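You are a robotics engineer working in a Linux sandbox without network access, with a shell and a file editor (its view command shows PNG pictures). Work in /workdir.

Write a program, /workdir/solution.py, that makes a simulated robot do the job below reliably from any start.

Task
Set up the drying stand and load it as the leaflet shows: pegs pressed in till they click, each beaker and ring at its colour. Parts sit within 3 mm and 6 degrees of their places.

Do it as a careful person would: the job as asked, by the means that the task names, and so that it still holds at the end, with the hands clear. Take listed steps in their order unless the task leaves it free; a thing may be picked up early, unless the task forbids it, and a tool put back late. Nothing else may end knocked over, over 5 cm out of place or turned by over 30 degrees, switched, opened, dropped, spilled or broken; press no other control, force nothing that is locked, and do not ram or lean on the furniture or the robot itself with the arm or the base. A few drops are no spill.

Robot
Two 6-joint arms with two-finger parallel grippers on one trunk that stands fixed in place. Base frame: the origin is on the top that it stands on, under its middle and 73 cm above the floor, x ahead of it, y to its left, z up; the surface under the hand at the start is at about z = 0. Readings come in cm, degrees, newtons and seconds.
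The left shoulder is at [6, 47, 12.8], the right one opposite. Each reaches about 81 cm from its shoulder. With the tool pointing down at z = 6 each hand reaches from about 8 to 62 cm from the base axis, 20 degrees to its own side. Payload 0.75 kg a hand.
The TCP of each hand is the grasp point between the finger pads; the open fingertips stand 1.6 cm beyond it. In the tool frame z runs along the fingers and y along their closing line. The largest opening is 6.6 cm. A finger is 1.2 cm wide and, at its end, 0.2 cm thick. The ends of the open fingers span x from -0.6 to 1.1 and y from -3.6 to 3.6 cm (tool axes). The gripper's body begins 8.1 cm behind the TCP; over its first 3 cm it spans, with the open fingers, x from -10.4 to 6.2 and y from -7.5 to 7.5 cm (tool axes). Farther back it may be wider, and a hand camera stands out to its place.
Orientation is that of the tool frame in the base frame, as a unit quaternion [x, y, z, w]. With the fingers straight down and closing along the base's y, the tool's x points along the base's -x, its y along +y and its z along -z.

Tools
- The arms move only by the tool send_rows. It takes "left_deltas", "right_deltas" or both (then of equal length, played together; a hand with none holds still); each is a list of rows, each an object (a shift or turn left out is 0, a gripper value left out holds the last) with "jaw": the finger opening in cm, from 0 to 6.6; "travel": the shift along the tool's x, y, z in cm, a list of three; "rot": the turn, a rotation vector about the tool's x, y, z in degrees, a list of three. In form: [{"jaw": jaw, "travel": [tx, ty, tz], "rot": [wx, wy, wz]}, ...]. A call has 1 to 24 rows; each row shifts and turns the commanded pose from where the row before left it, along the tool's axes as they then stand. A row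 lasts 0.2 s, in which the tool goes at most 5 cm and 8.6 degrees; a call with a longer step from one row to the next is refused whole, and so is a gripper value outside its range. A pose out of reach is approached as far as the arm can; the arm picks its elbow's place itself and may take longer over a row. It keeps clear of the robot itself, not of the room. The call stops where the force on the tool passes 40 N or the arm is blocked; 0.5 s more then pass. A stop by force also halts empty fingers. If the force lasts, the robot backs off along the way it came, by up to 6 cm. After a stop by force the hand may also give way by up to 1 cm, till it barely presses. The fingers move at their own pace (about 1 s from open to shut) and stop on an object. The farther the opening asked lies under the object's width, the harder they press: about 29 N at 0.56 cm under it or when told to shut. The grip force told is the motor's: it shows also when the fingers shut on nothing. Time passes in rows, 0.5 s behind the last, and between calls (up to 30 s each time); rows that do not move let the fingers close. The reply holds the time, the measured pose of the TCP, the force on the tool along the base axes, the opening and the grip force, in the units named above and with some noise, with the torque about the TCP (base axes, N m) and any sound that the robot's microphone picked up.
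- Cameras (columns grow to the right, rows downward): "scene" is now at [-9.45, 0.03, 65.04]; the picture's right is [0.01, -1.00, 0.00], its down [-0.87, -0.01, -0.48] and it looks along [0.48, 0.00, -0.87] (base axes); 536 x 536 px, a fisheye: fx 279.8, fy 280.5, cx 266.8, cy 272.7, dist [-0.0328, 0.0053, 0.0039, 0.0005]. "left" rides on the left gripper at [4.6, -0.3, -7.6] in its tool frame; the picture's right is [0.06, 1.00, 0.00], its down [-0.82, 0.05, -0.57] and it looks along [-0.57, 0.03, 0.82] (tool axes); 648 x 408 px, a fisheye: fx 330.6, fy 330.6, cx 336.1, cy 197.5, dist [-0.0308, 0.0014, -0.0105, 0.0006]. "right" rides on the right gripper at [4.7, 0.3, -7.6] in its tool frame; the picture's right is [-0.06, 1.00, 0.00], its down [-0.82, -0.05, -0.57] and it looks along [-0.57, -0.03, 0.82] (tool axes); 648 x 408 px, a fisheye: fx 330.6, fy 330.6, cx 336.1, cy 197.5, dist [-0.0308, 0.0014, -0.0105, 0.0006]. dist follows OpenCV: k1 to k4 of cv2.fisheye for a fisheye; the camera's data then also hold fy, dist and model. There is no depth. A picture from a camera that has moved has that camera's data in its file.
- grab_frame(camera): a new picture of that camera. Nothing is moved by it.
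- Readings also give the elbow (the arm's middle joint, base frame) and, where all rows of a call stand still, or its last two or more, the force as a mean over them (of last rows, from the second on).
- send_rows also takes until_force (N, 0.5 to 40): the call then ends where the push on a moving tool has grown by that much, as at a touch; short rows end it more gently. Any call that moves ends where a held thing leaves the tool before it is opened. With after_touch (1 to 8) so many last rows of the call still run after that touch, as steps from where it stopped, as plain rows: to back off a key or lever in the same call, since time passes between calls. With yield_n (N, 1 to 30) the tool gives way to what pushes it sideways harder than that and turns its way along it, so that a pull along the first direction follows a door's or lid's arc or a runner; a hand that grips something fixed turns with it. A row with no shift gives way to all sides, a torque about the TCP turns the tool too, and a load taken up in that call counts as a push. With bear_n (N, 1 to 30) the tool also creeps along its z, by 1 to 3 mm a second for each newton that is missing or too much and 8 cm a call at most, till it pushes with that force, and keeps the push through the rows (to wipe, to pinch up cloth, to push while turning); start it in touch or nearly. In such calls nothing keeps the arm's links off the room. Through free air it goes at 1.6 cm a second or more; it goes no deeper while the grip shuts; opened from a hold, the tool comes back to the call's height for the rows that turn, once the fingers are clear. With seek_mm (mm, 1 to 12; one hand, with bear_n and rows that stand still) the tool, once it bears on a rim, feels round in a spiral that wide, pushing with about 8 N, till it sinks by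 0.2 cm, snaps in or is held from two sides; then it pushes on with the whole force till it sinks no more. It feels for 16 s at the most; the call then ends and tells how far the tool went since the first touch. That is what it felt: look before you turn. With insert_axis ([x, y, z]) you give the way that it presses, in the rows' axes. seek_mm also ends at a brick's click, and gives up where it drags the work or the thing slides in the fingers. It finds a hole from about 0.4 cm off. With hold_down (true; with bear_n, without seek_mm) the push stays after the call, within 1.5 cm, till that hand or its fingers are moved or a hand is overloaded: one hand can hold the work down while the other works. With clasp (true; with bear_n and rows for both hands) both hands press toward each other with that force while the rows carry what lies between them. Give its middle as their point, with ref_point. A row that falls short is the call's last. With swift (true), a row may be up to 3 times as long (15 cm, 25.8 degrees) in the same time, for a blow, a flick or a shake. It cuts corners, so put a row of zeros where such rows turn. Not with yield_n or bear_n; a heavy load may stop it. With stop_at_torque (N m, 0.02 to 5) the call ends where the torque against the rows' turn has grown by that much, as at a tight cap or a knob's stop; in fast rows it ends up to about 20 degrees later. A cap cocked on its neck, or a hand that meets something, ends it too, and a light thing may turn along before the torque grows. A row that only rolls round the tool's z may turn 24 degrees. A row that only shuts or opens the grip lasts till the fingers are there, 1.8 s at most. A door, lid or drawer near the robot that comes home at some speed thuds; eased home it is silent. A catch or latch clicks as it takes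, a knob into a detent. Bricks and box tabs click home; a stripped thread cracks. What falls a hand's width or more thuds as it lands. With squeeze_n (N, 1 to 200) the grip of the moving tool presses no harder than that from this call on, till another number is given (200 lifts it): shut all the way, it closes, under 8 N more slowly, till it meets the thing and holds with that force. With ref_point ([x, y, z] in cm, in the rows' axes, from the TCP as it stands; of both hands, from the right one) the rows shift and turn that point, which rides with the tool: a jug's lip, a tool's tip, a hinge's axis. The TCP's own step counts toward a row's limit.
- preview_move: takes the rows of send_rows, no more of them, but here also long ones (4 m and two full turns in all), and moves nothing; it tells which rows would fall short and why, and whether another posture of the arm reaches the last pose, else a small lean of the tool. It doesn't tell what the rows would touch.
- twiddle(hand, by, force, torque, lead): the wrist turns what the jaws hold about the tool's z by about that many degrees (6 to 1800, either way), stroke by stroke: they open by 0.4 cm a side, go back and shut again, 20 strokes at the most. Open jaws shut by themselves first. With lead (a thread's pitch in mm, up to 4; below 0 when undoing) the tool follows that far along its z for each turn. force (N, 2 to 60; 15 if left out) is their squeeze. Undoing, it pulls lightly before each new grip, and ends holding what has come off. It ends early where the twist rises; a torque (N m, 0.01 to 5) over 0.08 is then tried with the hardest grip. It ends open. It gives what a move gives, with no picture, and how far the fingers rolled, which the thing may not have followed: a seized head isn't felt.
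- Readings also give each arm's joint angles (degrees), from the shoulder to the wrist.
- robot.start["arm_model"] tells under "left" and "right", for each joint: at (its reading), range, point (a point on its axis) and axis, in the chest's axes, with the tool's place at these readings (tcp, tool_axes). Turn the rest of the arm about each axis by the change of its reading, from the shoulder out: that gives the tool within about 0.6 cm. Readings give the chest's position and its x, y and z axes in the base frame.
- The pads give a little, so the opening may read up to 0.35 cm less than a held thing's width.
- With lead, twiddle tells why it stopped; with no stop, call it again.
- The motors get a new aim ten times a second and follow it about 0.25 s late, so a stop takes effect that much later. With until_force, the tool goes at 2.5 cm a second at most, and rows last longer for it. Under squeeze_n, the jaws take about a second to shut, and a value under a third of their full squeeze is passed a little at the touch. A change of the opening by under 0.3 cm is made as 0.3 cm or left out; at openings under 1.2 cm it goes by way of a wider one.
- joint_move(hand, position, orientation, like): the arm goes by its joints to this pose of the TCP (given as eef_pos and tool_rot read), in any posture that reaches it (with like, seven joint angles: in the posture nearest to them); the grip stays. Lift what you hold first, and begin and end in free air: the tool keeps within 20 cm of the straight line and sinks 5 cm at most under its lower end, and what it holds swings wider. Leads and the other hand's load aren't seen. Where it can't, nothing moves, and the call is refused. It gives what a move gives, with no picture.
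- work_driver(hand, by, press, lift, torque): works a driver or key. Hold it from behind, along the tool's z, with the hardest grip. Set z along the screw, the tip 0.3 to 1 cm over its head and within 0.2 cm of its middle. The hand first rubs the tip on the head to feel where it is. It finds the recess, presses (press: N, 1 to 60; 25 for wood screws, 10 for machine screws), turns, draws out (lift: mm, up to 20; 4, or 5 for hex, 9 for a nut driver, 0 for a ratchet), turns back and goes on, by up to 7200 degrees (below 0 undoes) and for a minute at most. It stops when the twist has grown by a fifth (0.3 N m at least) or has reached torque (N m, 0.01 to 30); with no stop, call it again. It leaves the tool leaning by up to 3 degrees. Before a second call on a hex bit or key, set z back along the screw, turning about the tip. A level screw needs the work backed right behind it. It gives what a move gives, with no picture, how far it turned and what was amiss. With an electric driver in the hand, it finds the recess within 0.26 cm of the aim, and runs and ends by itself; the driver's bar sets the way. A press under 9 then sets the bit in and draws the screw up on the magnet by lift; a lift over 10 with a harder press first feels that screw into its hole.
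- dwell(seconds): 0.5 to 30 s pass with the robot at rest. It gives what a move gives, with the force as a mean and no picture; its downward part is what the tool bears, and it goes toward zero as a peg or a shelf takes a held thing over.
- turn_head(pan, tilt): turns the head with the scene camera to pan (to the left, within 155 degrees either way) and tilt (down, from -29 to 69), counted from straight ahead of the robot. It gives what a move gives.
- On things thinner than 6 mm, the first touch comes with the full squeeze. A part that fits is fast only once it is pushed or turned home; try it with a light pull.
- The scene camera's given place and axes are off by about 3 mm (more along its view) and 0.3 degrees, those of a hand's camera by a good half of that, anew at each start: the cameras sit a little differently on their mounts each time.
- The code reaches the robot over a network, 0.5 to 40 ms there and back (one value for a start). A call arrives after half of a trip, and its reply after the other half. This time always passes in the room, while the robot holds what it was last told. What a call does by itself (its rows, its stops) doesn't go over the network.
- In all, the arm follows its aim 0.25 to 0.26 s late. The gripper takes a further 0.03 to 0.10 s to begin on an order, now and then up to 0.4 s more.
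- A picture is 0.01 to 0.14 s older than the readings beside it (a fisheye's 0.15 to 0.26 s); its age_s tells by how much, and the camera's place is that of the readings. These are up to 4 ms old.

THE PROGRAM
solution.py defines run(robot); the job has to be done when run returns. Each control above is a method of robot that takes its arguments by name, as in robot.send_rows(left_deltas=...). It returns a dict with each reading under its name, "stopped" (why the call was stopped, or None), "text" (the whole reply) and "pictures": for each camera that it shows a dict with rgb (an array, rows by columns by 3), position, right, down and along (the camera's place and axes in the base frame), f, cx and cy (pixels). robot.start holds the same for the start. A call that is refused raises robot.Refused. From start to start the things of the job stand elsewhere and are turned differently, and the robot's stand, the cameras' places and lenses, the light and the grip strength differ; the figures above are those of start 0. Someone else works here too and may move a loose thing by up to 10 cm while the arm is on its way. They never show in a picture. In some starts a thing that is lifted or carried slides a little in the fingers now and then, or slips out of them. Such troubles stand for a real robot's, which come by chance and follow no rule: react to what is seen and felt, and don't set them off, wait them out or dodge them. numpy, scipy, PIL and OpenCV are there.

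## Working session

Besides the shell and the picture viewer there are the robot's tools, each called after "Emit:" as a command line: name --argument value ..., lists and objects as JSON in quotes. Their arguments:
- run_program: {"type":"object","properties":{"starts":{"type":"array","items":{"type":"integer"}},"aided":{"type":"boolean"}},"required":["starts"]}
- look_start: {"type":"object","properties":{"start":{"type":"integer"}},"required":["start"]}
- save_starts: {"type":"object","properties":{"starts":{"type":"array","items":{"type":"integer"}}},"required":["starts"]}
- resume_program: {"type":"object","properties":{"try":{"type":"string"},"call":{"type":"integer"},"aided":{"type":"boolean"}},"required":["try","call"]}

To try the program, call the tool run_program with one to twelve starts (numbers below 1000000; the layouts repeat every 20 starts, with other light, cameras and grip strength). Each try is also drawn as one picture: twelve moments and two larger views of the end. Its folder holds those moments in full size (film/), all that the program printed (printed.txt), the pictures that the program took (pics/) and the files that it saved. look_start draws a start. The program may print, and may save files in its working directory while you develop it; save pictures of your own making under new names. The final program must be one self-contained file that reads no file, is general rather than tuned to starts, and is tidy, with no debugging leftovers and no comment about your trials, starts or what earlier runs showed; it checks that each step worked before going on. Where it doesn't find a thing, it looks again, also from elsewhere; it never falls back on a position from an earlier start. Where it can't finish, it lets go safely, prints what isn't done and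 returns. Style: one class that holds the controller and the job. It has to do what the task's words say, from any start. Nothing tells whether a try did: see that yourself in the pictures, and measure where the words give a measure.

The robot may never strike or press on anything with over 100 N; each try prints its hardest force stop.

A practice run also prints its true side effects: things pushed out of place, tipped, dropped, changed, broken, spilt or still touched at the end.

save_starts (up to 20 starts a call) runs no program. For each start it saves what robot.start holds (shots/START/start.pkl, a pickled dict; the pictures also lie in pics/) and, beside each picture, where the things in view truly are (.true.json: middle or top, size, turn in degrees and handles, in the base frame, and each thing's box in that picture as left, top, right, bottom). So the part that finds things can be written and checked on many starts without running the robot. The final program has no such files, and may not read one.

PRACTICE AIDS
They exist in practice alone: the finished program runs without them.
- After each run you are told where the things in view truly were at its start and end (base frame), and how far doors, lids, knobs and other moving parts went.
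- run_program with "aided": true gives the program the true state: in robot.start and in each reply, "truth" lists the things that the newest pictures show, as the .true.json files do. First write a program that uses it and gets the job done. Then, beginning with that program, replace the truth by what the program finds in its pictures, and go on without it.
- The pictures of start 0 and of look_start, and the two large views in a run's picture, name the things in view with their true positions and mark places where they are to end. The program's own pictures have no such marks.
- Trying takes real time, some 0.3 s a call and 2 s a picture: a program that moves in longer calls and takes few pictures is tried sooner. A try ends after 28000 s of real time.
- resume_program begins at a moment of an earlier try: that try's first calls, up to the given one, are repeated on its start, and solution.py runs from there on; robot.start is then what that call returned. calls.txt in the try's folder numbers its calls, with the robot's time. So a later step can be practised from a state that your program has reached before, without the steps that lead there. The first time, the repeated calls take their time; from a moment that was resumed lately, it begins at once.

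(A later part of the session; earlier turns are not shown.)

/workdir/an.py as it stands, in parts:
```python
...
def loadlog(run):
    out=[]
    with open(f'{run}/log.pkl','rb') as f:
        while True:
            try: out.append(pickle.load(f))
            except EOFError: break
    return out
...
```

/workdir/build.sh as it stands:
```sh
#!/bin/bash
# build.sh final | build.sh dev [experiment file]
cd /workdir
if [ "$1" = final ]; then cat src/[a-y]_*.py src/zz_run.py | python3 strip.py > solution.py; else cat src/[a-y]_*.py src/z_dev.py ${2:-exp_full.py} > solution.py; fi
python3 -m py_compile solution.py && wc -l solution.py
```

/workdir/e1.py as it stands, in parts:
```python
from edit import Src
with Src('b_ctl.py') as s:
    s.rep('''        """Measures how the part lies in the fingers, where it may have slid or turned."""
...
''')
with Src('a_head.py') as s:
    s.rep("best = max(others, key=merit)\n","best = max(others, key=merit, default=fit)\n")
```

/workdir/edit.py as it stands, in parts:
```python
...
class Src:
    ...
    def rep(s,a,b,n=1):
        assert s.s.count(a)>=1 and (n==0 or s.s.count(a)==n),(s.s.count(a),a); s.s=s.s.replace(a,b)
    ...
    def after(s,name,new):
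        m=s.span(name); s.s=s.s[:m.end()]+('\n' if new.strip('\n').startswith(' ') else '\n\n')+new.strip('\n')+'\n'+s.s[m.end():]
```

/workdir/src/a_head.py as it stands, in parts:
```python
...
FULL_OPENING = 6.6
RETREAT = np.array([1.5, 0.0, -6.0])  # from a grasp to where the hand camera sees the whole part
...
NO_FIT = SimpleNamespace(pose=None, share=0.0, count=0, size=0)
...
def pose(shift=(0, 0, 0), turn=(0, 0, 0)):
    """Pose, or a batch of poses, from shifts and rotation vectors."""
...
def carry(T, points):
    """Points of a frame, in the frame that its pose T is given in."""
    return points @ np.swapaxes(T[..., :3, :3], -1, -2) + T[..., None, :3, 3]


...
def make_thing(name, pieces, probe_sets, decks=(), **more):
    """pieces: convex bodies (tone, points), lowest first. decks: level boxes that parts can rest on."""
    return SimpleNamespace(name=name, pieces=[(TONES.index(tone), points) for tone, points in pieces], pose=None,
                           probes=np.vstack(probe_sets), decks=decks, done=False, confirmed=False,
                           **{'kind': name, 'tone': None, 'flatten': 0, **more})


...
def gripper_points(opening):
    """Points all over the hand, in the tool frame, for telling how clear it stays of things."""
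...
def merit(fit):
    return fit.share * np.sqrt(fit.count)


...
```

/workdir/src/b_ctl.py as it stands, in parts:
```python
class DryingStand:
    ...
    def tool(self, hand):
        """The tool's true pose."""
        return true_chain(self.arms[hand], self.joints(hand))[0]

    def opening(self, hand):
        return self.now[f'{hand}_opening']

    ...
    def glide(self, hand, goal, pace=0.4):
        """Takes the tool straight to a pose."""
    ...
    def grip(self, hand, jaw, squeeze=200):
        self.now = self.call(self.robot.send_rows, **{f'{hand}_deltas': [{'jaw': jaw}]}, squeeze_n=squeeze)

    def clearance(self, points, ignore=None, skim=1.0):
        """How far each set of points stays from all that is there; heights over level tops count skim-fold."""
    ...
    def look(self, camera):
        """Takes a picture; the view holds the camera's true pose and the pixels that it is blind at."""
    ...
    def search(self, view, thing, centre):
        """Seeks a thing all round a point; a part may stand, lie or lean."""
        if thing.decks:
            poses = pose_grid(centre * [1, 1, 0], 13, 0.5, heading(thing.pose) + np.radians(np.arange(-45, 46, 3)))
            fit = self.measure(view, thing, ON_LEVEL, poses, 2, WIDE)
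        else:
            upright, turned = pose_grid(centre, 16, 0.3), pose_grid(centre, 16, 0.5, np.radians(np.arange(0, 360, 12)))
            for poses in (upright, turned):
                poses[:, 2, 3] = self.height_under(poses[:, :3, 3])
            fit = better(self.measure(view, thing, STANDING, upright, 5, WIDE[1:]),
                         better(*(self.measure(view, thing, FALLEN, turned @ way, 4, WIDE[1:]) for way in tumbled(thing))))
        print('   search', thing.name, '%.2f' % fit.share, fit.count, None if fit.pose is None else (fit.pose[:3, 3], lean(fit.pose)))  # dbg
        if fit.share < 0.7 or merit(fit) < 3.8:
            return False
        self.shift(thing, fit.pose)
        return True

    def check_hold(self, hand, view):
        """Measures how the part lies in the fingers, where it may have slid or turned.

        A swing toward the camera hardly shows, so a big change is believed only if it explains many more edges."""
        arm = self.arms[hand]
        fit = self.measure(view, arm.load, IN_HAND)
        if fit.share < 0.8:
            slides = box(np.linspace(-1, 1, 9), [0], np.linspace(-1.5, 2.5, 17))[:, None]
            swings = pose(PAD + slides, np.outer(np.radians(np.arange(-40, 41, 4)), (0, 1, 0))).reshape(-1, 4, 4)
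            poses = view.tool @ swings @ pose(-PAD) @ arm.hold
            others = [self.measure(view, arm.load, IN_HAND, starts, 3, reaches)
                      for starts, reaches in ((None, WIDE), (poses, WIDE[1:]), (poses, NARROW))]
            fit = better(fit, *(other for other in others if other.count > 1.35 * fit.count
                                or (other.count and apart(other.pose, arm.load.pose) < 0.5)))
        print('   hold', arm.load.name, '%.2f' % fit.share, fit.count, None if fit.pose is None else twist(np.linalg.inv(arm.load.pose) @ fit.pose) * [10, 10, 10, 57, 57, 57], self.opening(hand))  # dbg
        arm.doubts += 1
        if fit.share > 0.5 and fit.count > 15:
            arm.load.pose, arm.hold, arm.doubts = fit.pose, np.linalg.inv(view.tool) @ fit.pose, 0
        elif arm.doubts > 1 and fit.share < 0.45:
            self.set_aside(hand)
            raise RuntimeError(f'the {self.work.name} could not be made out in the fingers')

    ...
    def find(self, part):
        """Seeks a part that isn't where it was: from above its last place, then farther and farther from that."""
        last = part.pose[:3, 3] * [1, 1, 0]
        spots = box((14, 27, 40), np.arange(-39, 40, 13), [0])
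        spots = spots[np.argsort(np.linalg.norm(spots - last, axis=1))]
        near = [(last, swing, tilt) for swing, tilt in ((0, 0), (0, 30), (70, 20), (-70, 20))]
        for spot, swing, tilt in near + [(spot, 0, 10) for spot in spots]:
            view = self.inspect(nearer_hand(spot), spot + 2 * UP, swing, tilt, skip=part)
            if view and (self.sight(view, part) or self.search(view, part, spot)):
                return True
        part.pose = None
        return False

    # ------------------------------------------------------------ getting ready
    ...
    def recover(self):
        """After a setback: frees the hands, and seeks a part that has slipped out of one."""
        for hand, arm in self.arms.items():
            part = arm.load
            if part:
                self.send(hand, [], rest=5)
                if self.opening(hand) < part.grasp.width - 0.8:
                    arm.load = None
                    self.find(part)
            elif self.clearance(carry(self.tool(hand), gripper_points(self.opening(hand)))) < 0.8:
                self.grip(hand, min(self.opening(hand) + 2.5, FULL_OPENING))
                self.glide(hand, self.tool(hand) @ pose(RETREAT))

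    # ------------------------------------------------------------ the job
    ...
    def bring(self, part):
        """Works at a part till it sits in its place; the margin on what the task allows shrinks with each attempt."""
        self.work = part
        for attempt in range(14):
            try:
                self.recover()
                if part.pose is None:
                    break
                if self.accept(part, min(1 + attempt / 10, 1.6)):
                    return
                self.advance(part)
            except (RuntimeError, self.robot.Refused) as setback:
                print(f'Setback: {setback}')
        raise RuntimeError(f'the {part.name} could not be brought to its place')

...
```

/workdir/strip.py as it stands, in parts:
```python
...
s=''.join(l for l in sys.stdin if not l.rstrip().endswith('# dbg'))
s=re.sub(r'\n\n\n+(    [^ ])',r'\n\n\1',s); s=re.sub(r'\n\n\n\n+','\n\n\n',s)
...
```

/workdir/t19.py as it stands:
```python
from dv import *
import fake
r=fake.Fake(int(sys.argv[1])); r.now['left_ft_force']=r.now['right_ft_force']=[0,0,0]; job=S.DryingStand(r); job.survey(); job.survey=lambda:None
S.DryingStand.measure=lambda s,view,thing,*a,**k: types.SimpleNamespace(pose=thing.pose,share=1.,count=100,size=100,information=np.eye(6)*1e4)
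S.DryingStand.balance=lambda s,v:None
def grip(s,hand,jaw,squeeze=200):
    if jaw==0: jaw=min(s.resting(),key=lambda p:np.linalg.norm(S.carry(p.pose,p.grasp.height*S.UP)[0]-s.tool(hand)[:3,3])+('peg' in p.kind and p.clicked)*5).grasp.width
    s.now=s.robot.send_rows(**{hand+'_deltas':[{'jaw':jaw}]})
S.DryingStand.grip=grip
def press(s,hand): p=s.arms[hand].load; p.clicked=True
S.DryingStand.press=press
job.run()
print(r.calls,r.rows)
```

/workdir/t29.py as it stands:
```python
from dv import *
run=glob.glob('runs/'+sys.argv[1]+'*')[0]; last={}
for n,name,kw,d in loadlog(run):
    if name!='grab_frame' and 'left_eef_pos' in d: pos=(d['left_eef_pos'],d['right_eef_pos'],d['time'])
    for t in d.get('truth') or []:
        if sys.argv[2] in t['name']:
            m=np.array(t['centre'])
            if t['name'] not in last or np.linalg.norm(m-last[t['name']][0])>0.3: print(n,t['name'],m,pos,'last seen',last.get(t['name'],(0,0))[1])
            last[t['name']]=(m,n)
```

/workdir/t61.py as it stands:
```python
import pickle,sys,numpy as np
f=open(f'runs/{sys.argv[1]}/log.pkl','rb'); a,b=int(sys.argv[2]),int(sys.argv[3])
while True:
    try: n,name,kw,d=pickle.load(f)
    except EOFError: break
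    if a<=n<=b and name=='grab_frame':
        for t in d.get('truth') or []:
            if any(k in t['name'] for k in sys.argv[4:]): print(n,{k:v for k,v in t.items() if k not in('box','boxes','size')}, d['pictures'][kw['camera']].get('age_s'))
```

```bash
cd /workdir && python3 t29.py 023_start86 "yellow beaker ring" | cut -c1-75 | head -20; n=$(grep -n "left the tool" runs/023_start86/dbg.txt | head -1 | cut -d: -f1); sed -n "$n,\$p" runs/023_start86/dbg.txt | grep  "yellow ring\|^\[\|gripped" | head -60 | cut -c1-130
```

```text
0 yellow beaker ring [30.2 20.6  1.5] ([37.49, 18.22, 21.74], [32.72, -13.0
500 yellow beaker ring [30.3 20.8  7.7] ([30.49, 20.79, 9.14], [23.72, -36.
502 yellow beaker ring [33.5 11.9  2. ] ([29.89, -5.11, 12.86], [23.74, -36
559 yellow beaker ring [33.6 11.9  7.7] ([33.36, 12.8, 8.03], [23.24, -35.7
561 yellow beaker ring [30.  -4.7 13. ] ([30.33, -4.3, 13.59], [23.24, -35.
562 yellow beaker ring [29.4 -5.3 10.1] ([29.7, -4.96, 10.73], [23.24, -35.
564 yellow beaker ring [29.9 -5.5  7.5] ([30.32, -5.02, 8.1], [23.24, -35.7
565 yellow beaker ring [29.9 -5.6  5.2] ([30.29, -5.1, 5.88], [23.24, -35.7
568 yellow beaker ring [29.8 -5.6  4.8] ([30.23, -5.11, 5.43], [23.24, -35.
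570 yellow beaker ring [29.8 -5.6  4.2] ([30.24, -5.15, 4.79], [23.24, -35.
571 yellow beaker ring [29.8 -5.6  3.9] ([30.24, -5.17, 4.47], [23.24, -35.
585 yellow beaker ring [29.8 -5.4  4.7] ([30.18, -4.91, 5.35], [23.24, -35.
588 yellow beaker ring [29.9 -5.6  4.3] ([30.33, -5.14, 4.95], [23.24, -35.
591 yellow beaker ring [29.8 -5.5  3.9] ([30.33, -5.08, 4.56], [23.24, -35.
600 yellow beaker ring [29.7 -5.7  5.4] ([30.16, -5.29, 6.0], [23.24, -35.7
605 yellow beaker ring [29.8 -5.5  4.6] ([30.24, -5.0, 5.21], [23.24, -35.7
608 yellow beaker ring [29.8 -5.5  4.1] ([30.21, -4.98, 4.68], [23.24, -35.
622 yellow beaker ring [30.  -5.5  8.4] ([30.38, -4.99, 8.97], [23.24, -35.
624 yellow beaker ring [17.6  5.6  5.2] ([18.08, 6.09, 5.73], [23.24, -35.7
625 yellow beaker ring [17.3  5.9  1.7] ([17.9, 6.38, 2.22], [23.24, -35.7,
[502] stopped in row 10 (left hand): the held thing left the tool; the commanded pose is now the measured one ['heard: thud', 'sto
[506 right]
   sight yellow ring 0.21 16 [-6.11  0.3  -0.47 -0.09  0.14  0.  ]
   search yellow ring 0.24 7 (array([29.57, -2.48,  4.23]), np.float64(90.88280532598338))
[508 right]
   sight yellow ring 0.00 0 [ 0.  0.  0.  0.  0. -0.]
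   search yellow ring 0.39 9 (array([27.16, -4.33,  4.13]), np.float64(62.29487420002331))
[510 right]
   sight yellow ring 0.08 2 [-0.2   0.27  0.04  0.   -0.   -0.  ]
   search yellow ring 0.45 20 (array([33.82, -9.33,  1.87]), np.float64(62.364979465650784))
[512 right]
   sight yellow ring 0.00 0 [ 0.89  0.01  0.09 -0.   -0.01  0.  ]
   search yellow ring 0.67 28 (array([33.9 , 10.93,  2.02]), np.float64(86.49705962603996))
[514 right]
   sight yellow ring 0.06 6 [-4.49  5.35 -0.06  0.02  0.01 -0.  ]
   search yellow ring 0.52 14 (array([34.32, 10.71,  1.96]), np.float64(79.32267179082925))
[516 right]
   sight yellow ring 0.02 1 [ 1.06  1.45  0.14 -0.02  0.01  0.  ]
   search yellow ring 0.27 10 (array([29.62, -2.44,  3.91]), np.float64(64.97069862083846))
[518 right]
   sight yellow ring 0.00 0 [ 0.  0.  0.  0.  0. -0.]
   search yellow ring 0.00 0 None
[520 right]
   search yellow ring 0.46 17 (array([ 32.73, -10.01,   1.83]), np.float64(64.98604988730405))
[522 right]
   sight yellow ring 0.00 0 [ 0. -0. -0.  0. -0. -0.]
   search yellow ring 0.24 11 (array([29.65, -2.39,  3.89]), np.float64(37.22999202680133))
[524 right]
   search yellow ring 0.25 2 (array([24.35, -6.17,  4.08]), np.float64(90.97478458250445))
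[527 left]
   sight yellow ring 0.10 3 [-3.47 -2.68  0.14  0.05 -0.02  0.  ]
   search yellow ring 0.69 41 (array([34.94, 11.19,  0.7 ]), np.float64(35.17560515849928))
[530 right]
   search yellow ring 0.09 4 (array([ 32.35, -10.55,   1.28]), np.float64(38.15015744680463))
[533 left]
   search yellow ring 0.77 54 (array([34.42, 10.96, -0.15]), np.float64(19.79082960319894))
PICK yellow ring left 10 15.3
[536 left]
   sight yellow ring 0.70 59 [ 6.15 -2.89  5.96 -3.03 17.03  0.03]
Setback: the yellow ring has shifted
PICK yellow ring left 10 5.0
[538 left]
   sight yellow ring 0.81 78 [-9.39  4.24  9.08  0.5   8.35 -0.02]
Setback: the yellow ring has shifted
PICK yellow ring left 10 3.9
[540 left]
   sight yellow ring 0.69 60 [  3.99  -4.89 -13.33  -4.61 -12.43   0.31]
Setback: the yellow ring has shifted
PICK yellow ring left 0 7.4
[542 left]
   sight yellow ring 0.89 76 [-1.11  3.09 12.14  2.27 10.36  0.01]
Setback: the yellow ring has shifted
PICK yellow ring left 10 3.4
[544 left]
   sight yellow ring 0.75 62 [  2.84  -5.74 -12.35 -11.27   3.15   0.08]
Setback: the yellow ring has shifted
PICK yellow ring left 10 11.8
[547 left]
   sight yellow ring 0.63 59 [ 2.84  0.75  0.41  0.27 -4.33 -0.01]
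   gripped 4.54 7.7
```

```bash
cd /workdir && python3 t61.py 023_start86 530 660 "yellow beaker ring" | cut -c1-4,35-130; SC=1.2 python3 showfit.py 023_start86 533 538 542 560
```

```text
530  'centre': [33.5, 11.9, 2.0], 'yaw': -90.0, 'tilt': 36, 'foot_top_z': [-0.5, 4.4]} 0.207
533  'centre': [33.5, 11.9, 2.0], 'yaw': -90.0, 'tilt': 36, 'foot_top_z': [-0.5, 4.4]} 0.185
536  'centre': [33.5, 11.9, 2.0], 'yaw': -90.0, 'tilt': 36, 'foot_top_z': [-0.5, 4.4]} 0.213
538  'centre': [33.5, 11.9, 2.0], 'yaw': -90.0, 'tilt': 36, 'foot_top_z': [-0.5, 4.4]} 0.183
540  'centre': [33.5, 11.9, 2.0], 'yaw': -90.0, 'tilt': 36, 'foot_top_z': [-0.5, 4.4]} 0.203
542  'centre': [33.5, 11.9, 2.0], 'yaw': -90.0, 'tilt': 36, 'foot_top_z': [-0.5, 4.4]} 0.194
544  'centre': [33.5, 11.9, 2.0], 'yaw': -90.0, 'tilt': 36, 'foot_top_z': [-0.5, 4.4]} 0.201
547  'centre': [33.5, 11.9, 2.0], 'yaw': -90.0, 'tilt': 36, 'foot_top_z': [-0.5, 4.4]} 0.209
560  'centre': [33.6, 11.9, 7.7], 'yaw': -89.0, 'tilt': 35, 'foot_top_z': [5.3, 10.1]} 0.181
563  'centre': [29.4, -5.3, 10.1], 'yaw': 88.0, 'tilt': 11, 'foot_top_z': [8.9, 11.4]} 0.184
566  'centre': [29.9, -5.6, 5.2], 'yaw': 88.0, 'tilt': 1, 'foot_top_z': [4.4, 6.1]} 0.214
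623  'centre': [30.0, -5.5, 8.4], 'yaw': 91.0, 'tilt': 2, 'foot_top_z': [7.4, 9.3]} 0.204
631  'centre': [17.4, 6.0, 0.8], 'yaw': 87.0, 'tilt': 0, 'foot_top_z': [0.0, 1.6]} 0.198
639  'centre': [17.3, 6.0, 6.9], 'yaw': 87.0, 'tilt': 0, 'foot_top_z': [6.1, 7.8]} 0.207
641  'centre': [30.1, -5.8, 9.1], 'yaw': 54.0, 'tilt': 0, 'foot_top_z': [8.3, 9.9]} 0.214
644  'centre': [29.8, -5.4, 4.6], 'yaw': 54.0, 'tilt': 1, 'foot_top_z': [3.7, 5.4]} 0.197
653  'centre': [29.8, -5.5, 2.8], 'yaw': 54.0, 'tilt': 0, 'foot_top_z': [2.0, 3.6]} 0.203
656  'centre': [29.8, -5.5, 2.8], 'yaw': 54.0, 'tilt': 0, 'foot_top_z': [2.0, 3.6]} 0.205
```

View /workdir/v/a.png

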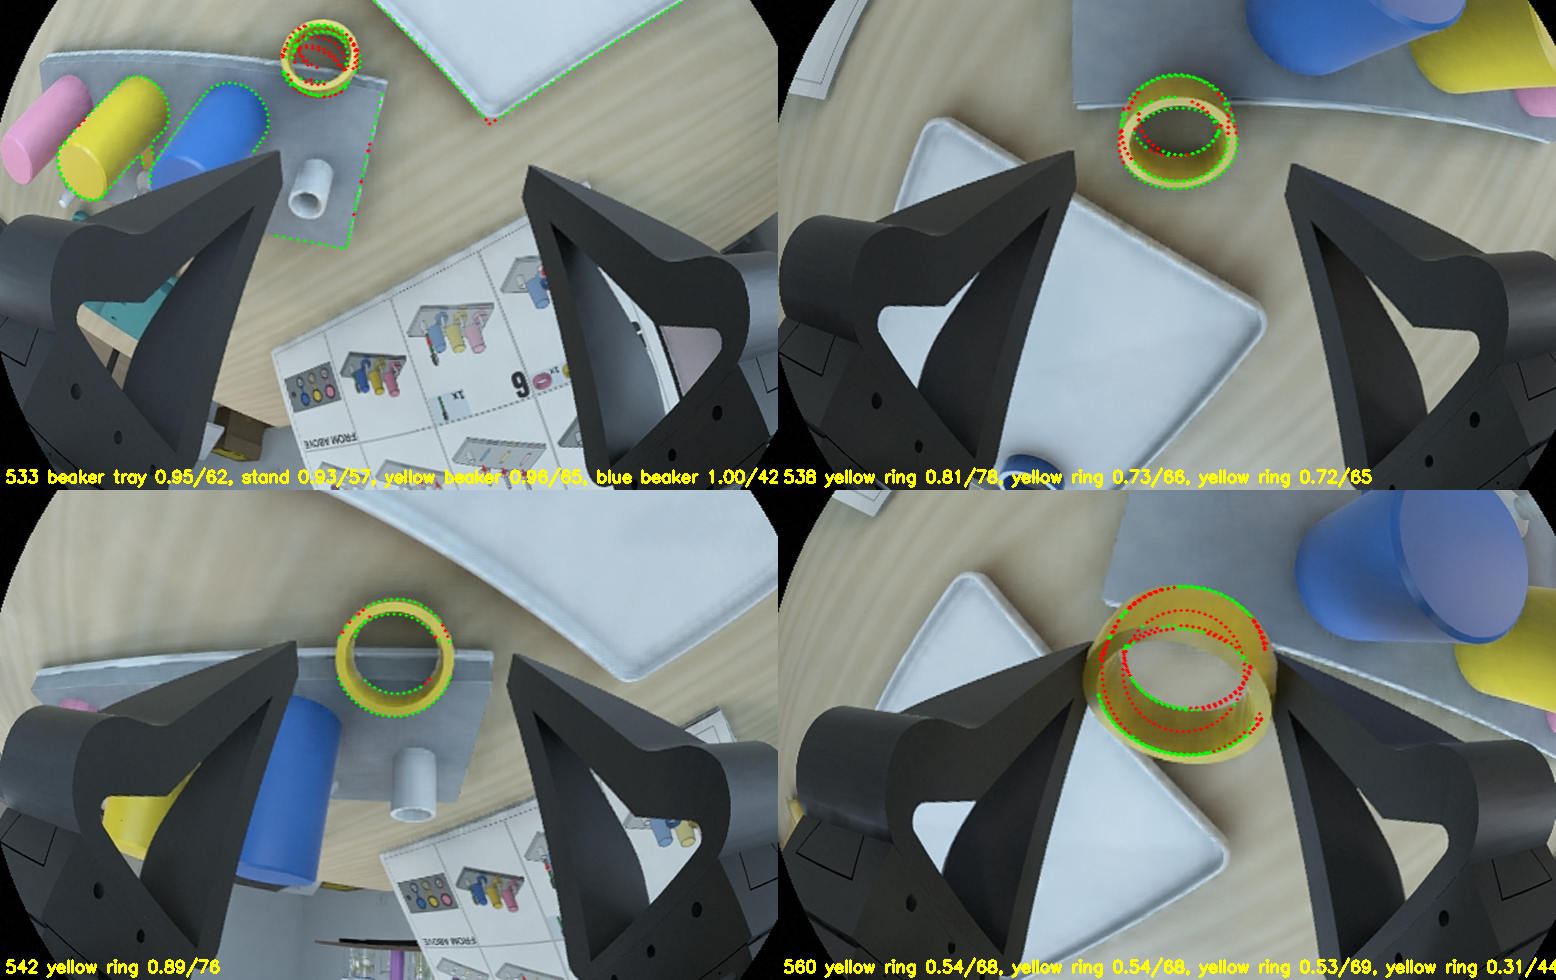

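```bash
cd /workdir && cat > e2.py <<'E'
from edit import Src
with Src('b_ctl.py') as s:
    s.rep('''            elif self.clearance(carry(self.tool(hand), gripper_points(self.opening(hand)))) < 0.8:
                self.grip(hand, min(self.opening(hand) + 2.5, FULL_OPENING))
                self.glide(hand, self.tool(hand) @ pose(RETREAT))
''','''            else:
                self.back_off(hand)
''')
    s.after('set_aside','''
    def back_off(self, hand):
        """Opens an empty hand that is shut, and draws it back if that takes it clear of what it is close to."""
        if self.now[f'{hand}_finger_force'] > 3:
            self.grip(hand, min(self.opening(hand) + 2.5, FULL_OPENING))
        tools = self.tool(hand) @ pose([0 * RETREAT, RETREAT])
        here, back = self.clearance(carry(tools, gripper_points(self.opening(hand))))
        if here < min(back, 0.8):
            self.glide(hand, tools[1])
''')
    s.rep('''        if fit.share < 0.7 or merit(fit) < 3.8:
            return False
''','''        if fit.share < 0.7 or merit(fit) < 3.8:
            thing.hint = max(thing.hint, fit, key=merit)
            return False
''')
    s.rep('''        """Seeks a part that isn't where it was: from above its last place, then farther and farther from that."""
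        last = part.pose[:3, 3] * [1, 1, 0]
''','''        """Seeks a part that isn't where it was: from above its last place, then farther and farther from that.

        If it isn't seen for sure, the likeliest glimpse of it is kept for a close look."""
        last, part.hint = part.pose[:3, 3] * [1, 1, 0], NO_FIT
''')
    s.rep('''        part.pose = None
        return False
''','''        part.pose = part.hint.pose if part.hint.share > 0.55 and merit(part.hint) > 3 else None
        return False
''')
    s.rep("for attempt in range(14):","for attempt in range(20):")
with Src('a_head.py') as s:
    s.rep("done=False, confirmed=False,\n","done=False, confirmed=False, hint=NO_FIT,\n")
E
python3 e2.py && ./build.sh dev && cat > t65.py <<'E'
from dv import *
import collections
lo=[];hi=[]
for run in sorted(glob.glob('runs/02[13]*')):
    jaw={'left':6.6,'right':6.6}
    for n,name,kw,d in loadlog(run):
        for h in jaw:
            for r in kw.get(h+'_deltas',[]): jaw[h]=r.get('jaw',jaw[h])
            if h+'_finger_force' in d: (hi if jaw[h]==0 else lo).append((d[h+'_finger_force'],run[5:],n,jaw[h],d[h+'_opening']))
print(sorted(lo)[-12:]); print(sorted(hi)[:12])
E
python3 t65.py
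```

```text
1503 solution.py
[(0.3, '023_start86', 377, 6.2, 6.17), (0.3, '023_start86', 672, 5.8, 5.76), (0.3, '023_start88', 473, 6.6, 6.6), (0.3, '023_start92', 26, 6.6, 6.6), (0.3, '023_start93', 146, 6.6, 6.6), (0.3, '023_start93', 535, 5.8, 5.82), (0.3, '023_start93', 663, 6.6, 6.6), (0.3, '023_start95', 480, 6.2, 6.19), (0.3, '023_start95', 537, 6.2, 6.19), (0.3, '023_start95', 553, 6.2, 6.19), (0.3, '023_start99', 4, 6.6, 6.6), (0.3, '023_start99', 262, 6.6, 6.6)]
[(0.0, '021_start65', 317, 0, 0.03), (0.0, '021_start66', 406, 0, 0.0), (0.0, '021_start68', 499, 0, 0.0), (0.0, '023_start80', 318, 0, 2.03), (0.0, '023_start95', 373, 0, 2.55), (0.1, '021_start65', 318, 0, 0.03), (0.1, '021_start68', 498, 0, 0.0), (0.1, '021_start69', 374, 0, 1.75), (0.1, '023_start86', 502, 0, 2.81), (0.2, '021_start66', 405, 0, 2.08), (2.7, '021_start69', 375, 0, 0.0), (4.4, '023_start86', 638, 0, 4.45)]
```

```bash
cd /workdir && cat exp_drop.py && timeout 550 python3 t19.py 13 2>&1 | tail -2
```

```text
def EXPERIMENT(job, robot):
    rng = np.random.default_rng(int(abs(sum(robot.start['left_eef_pos']) * 1000 + sum(robot.start['right_eef_pos']) * 77777)))
    drops = {}
    for kinds in (('long peg', 'short peg'), ('beaker', 'ring', 'brush', 'beaker', 'ring')):
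        kind = kinds[rng.integers(len(kinds))]
        drops[kind] = [int(rng.integers(1 if kind == 'brush' else 3)), float(rng.choice([0, rng.uniform(0.15, 1)], p=[0.3, 0.7]))]
    print('The drops', drops)
    travel, follow = job.travel, job.follow
    def dropping(hand, path, **k):
        job.follow = follow
        part = job.arms[hand].load
        follow(hand, [path[0] + drops[part.kind][1] * (path[1] - path[0])] if drops[part.kind][1] == 0 else [path[0], path[0] + drops[part.kind][1] * (path[1] - path[0])])
        job.grip(hand, min(part.grasp.width + 1.2, 6.6)); job.send(hand, [], rest=3); job.grip(hand, 0, part.grasp.squeeze)
        _save(job, robot)
        raise RuntimeError(f'DROPPED {part.name} at {part.pose[:3, 3]}')
    def wrapped(hand, *a, **k):
        part = job.arms[hand].load
        if part and part.kind in drops:
            drops[part.kind][0] -= 1
            if drops[part.kind][0] == -1: job.follow = dropping
        return travel(hand, *a, **k)
    job.travel = wrapped
    job.run()
The drying stand is set up and loaded.
285 1230
```

```bash
cd /workdir && sed "s/(('long peg', 'short peg'), ('beaker', 'ring', 'brush', 'beaker', 'ring'))/(('beaker',), ('ring',))/" exp_drop.py > exp_drop2.py && ./build.sh dev exp_drop2.py && for r in runs/023_start80 runs/023_start95; do grep -B12 "left the tool" $r/dbg.txt | grep "PICK\|left the tool\|gripped\|glide" | cut -c1-70 | head -5; grep "PICK\|Setback: stopped" $r/dbg.txt | grep -B1 -A1 Setback | cut -c1-60; done
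```

```text
1524 solution.py
PICK yellow beaker left 20 0.7
   glide [ 3.42 -1.86  3.68] [-6.7, 3.5, 0.3]
   gripped 4.44 12.5
[318] stopped in row 10 (left hand): the held thing left the tool; the
Setback: stopped in row 10 (left hand): the held thing left the tool; 
PICK yellow beaker left 20 0.7
Setback: stopped in row 10 (left hand): the held thing left 
PICK yellow beaker left 20 0.6
PICK blue beaker right 10 0.1
   glide [ 0.75 -0.7   1.55] [-5.5, -9.4, -0.4]
   gripped 4.34 9.1
[373] stopped in row 9 (right hand): the held thing left the tool; the
Setback: stopped in row 9 (right hand): the held thing left the tool; 
PICK blue beaker right 10 0.1
Setback: stopped in row 9 (right hand): the held thing left 
PICK blue beaker right 10 0.1
```

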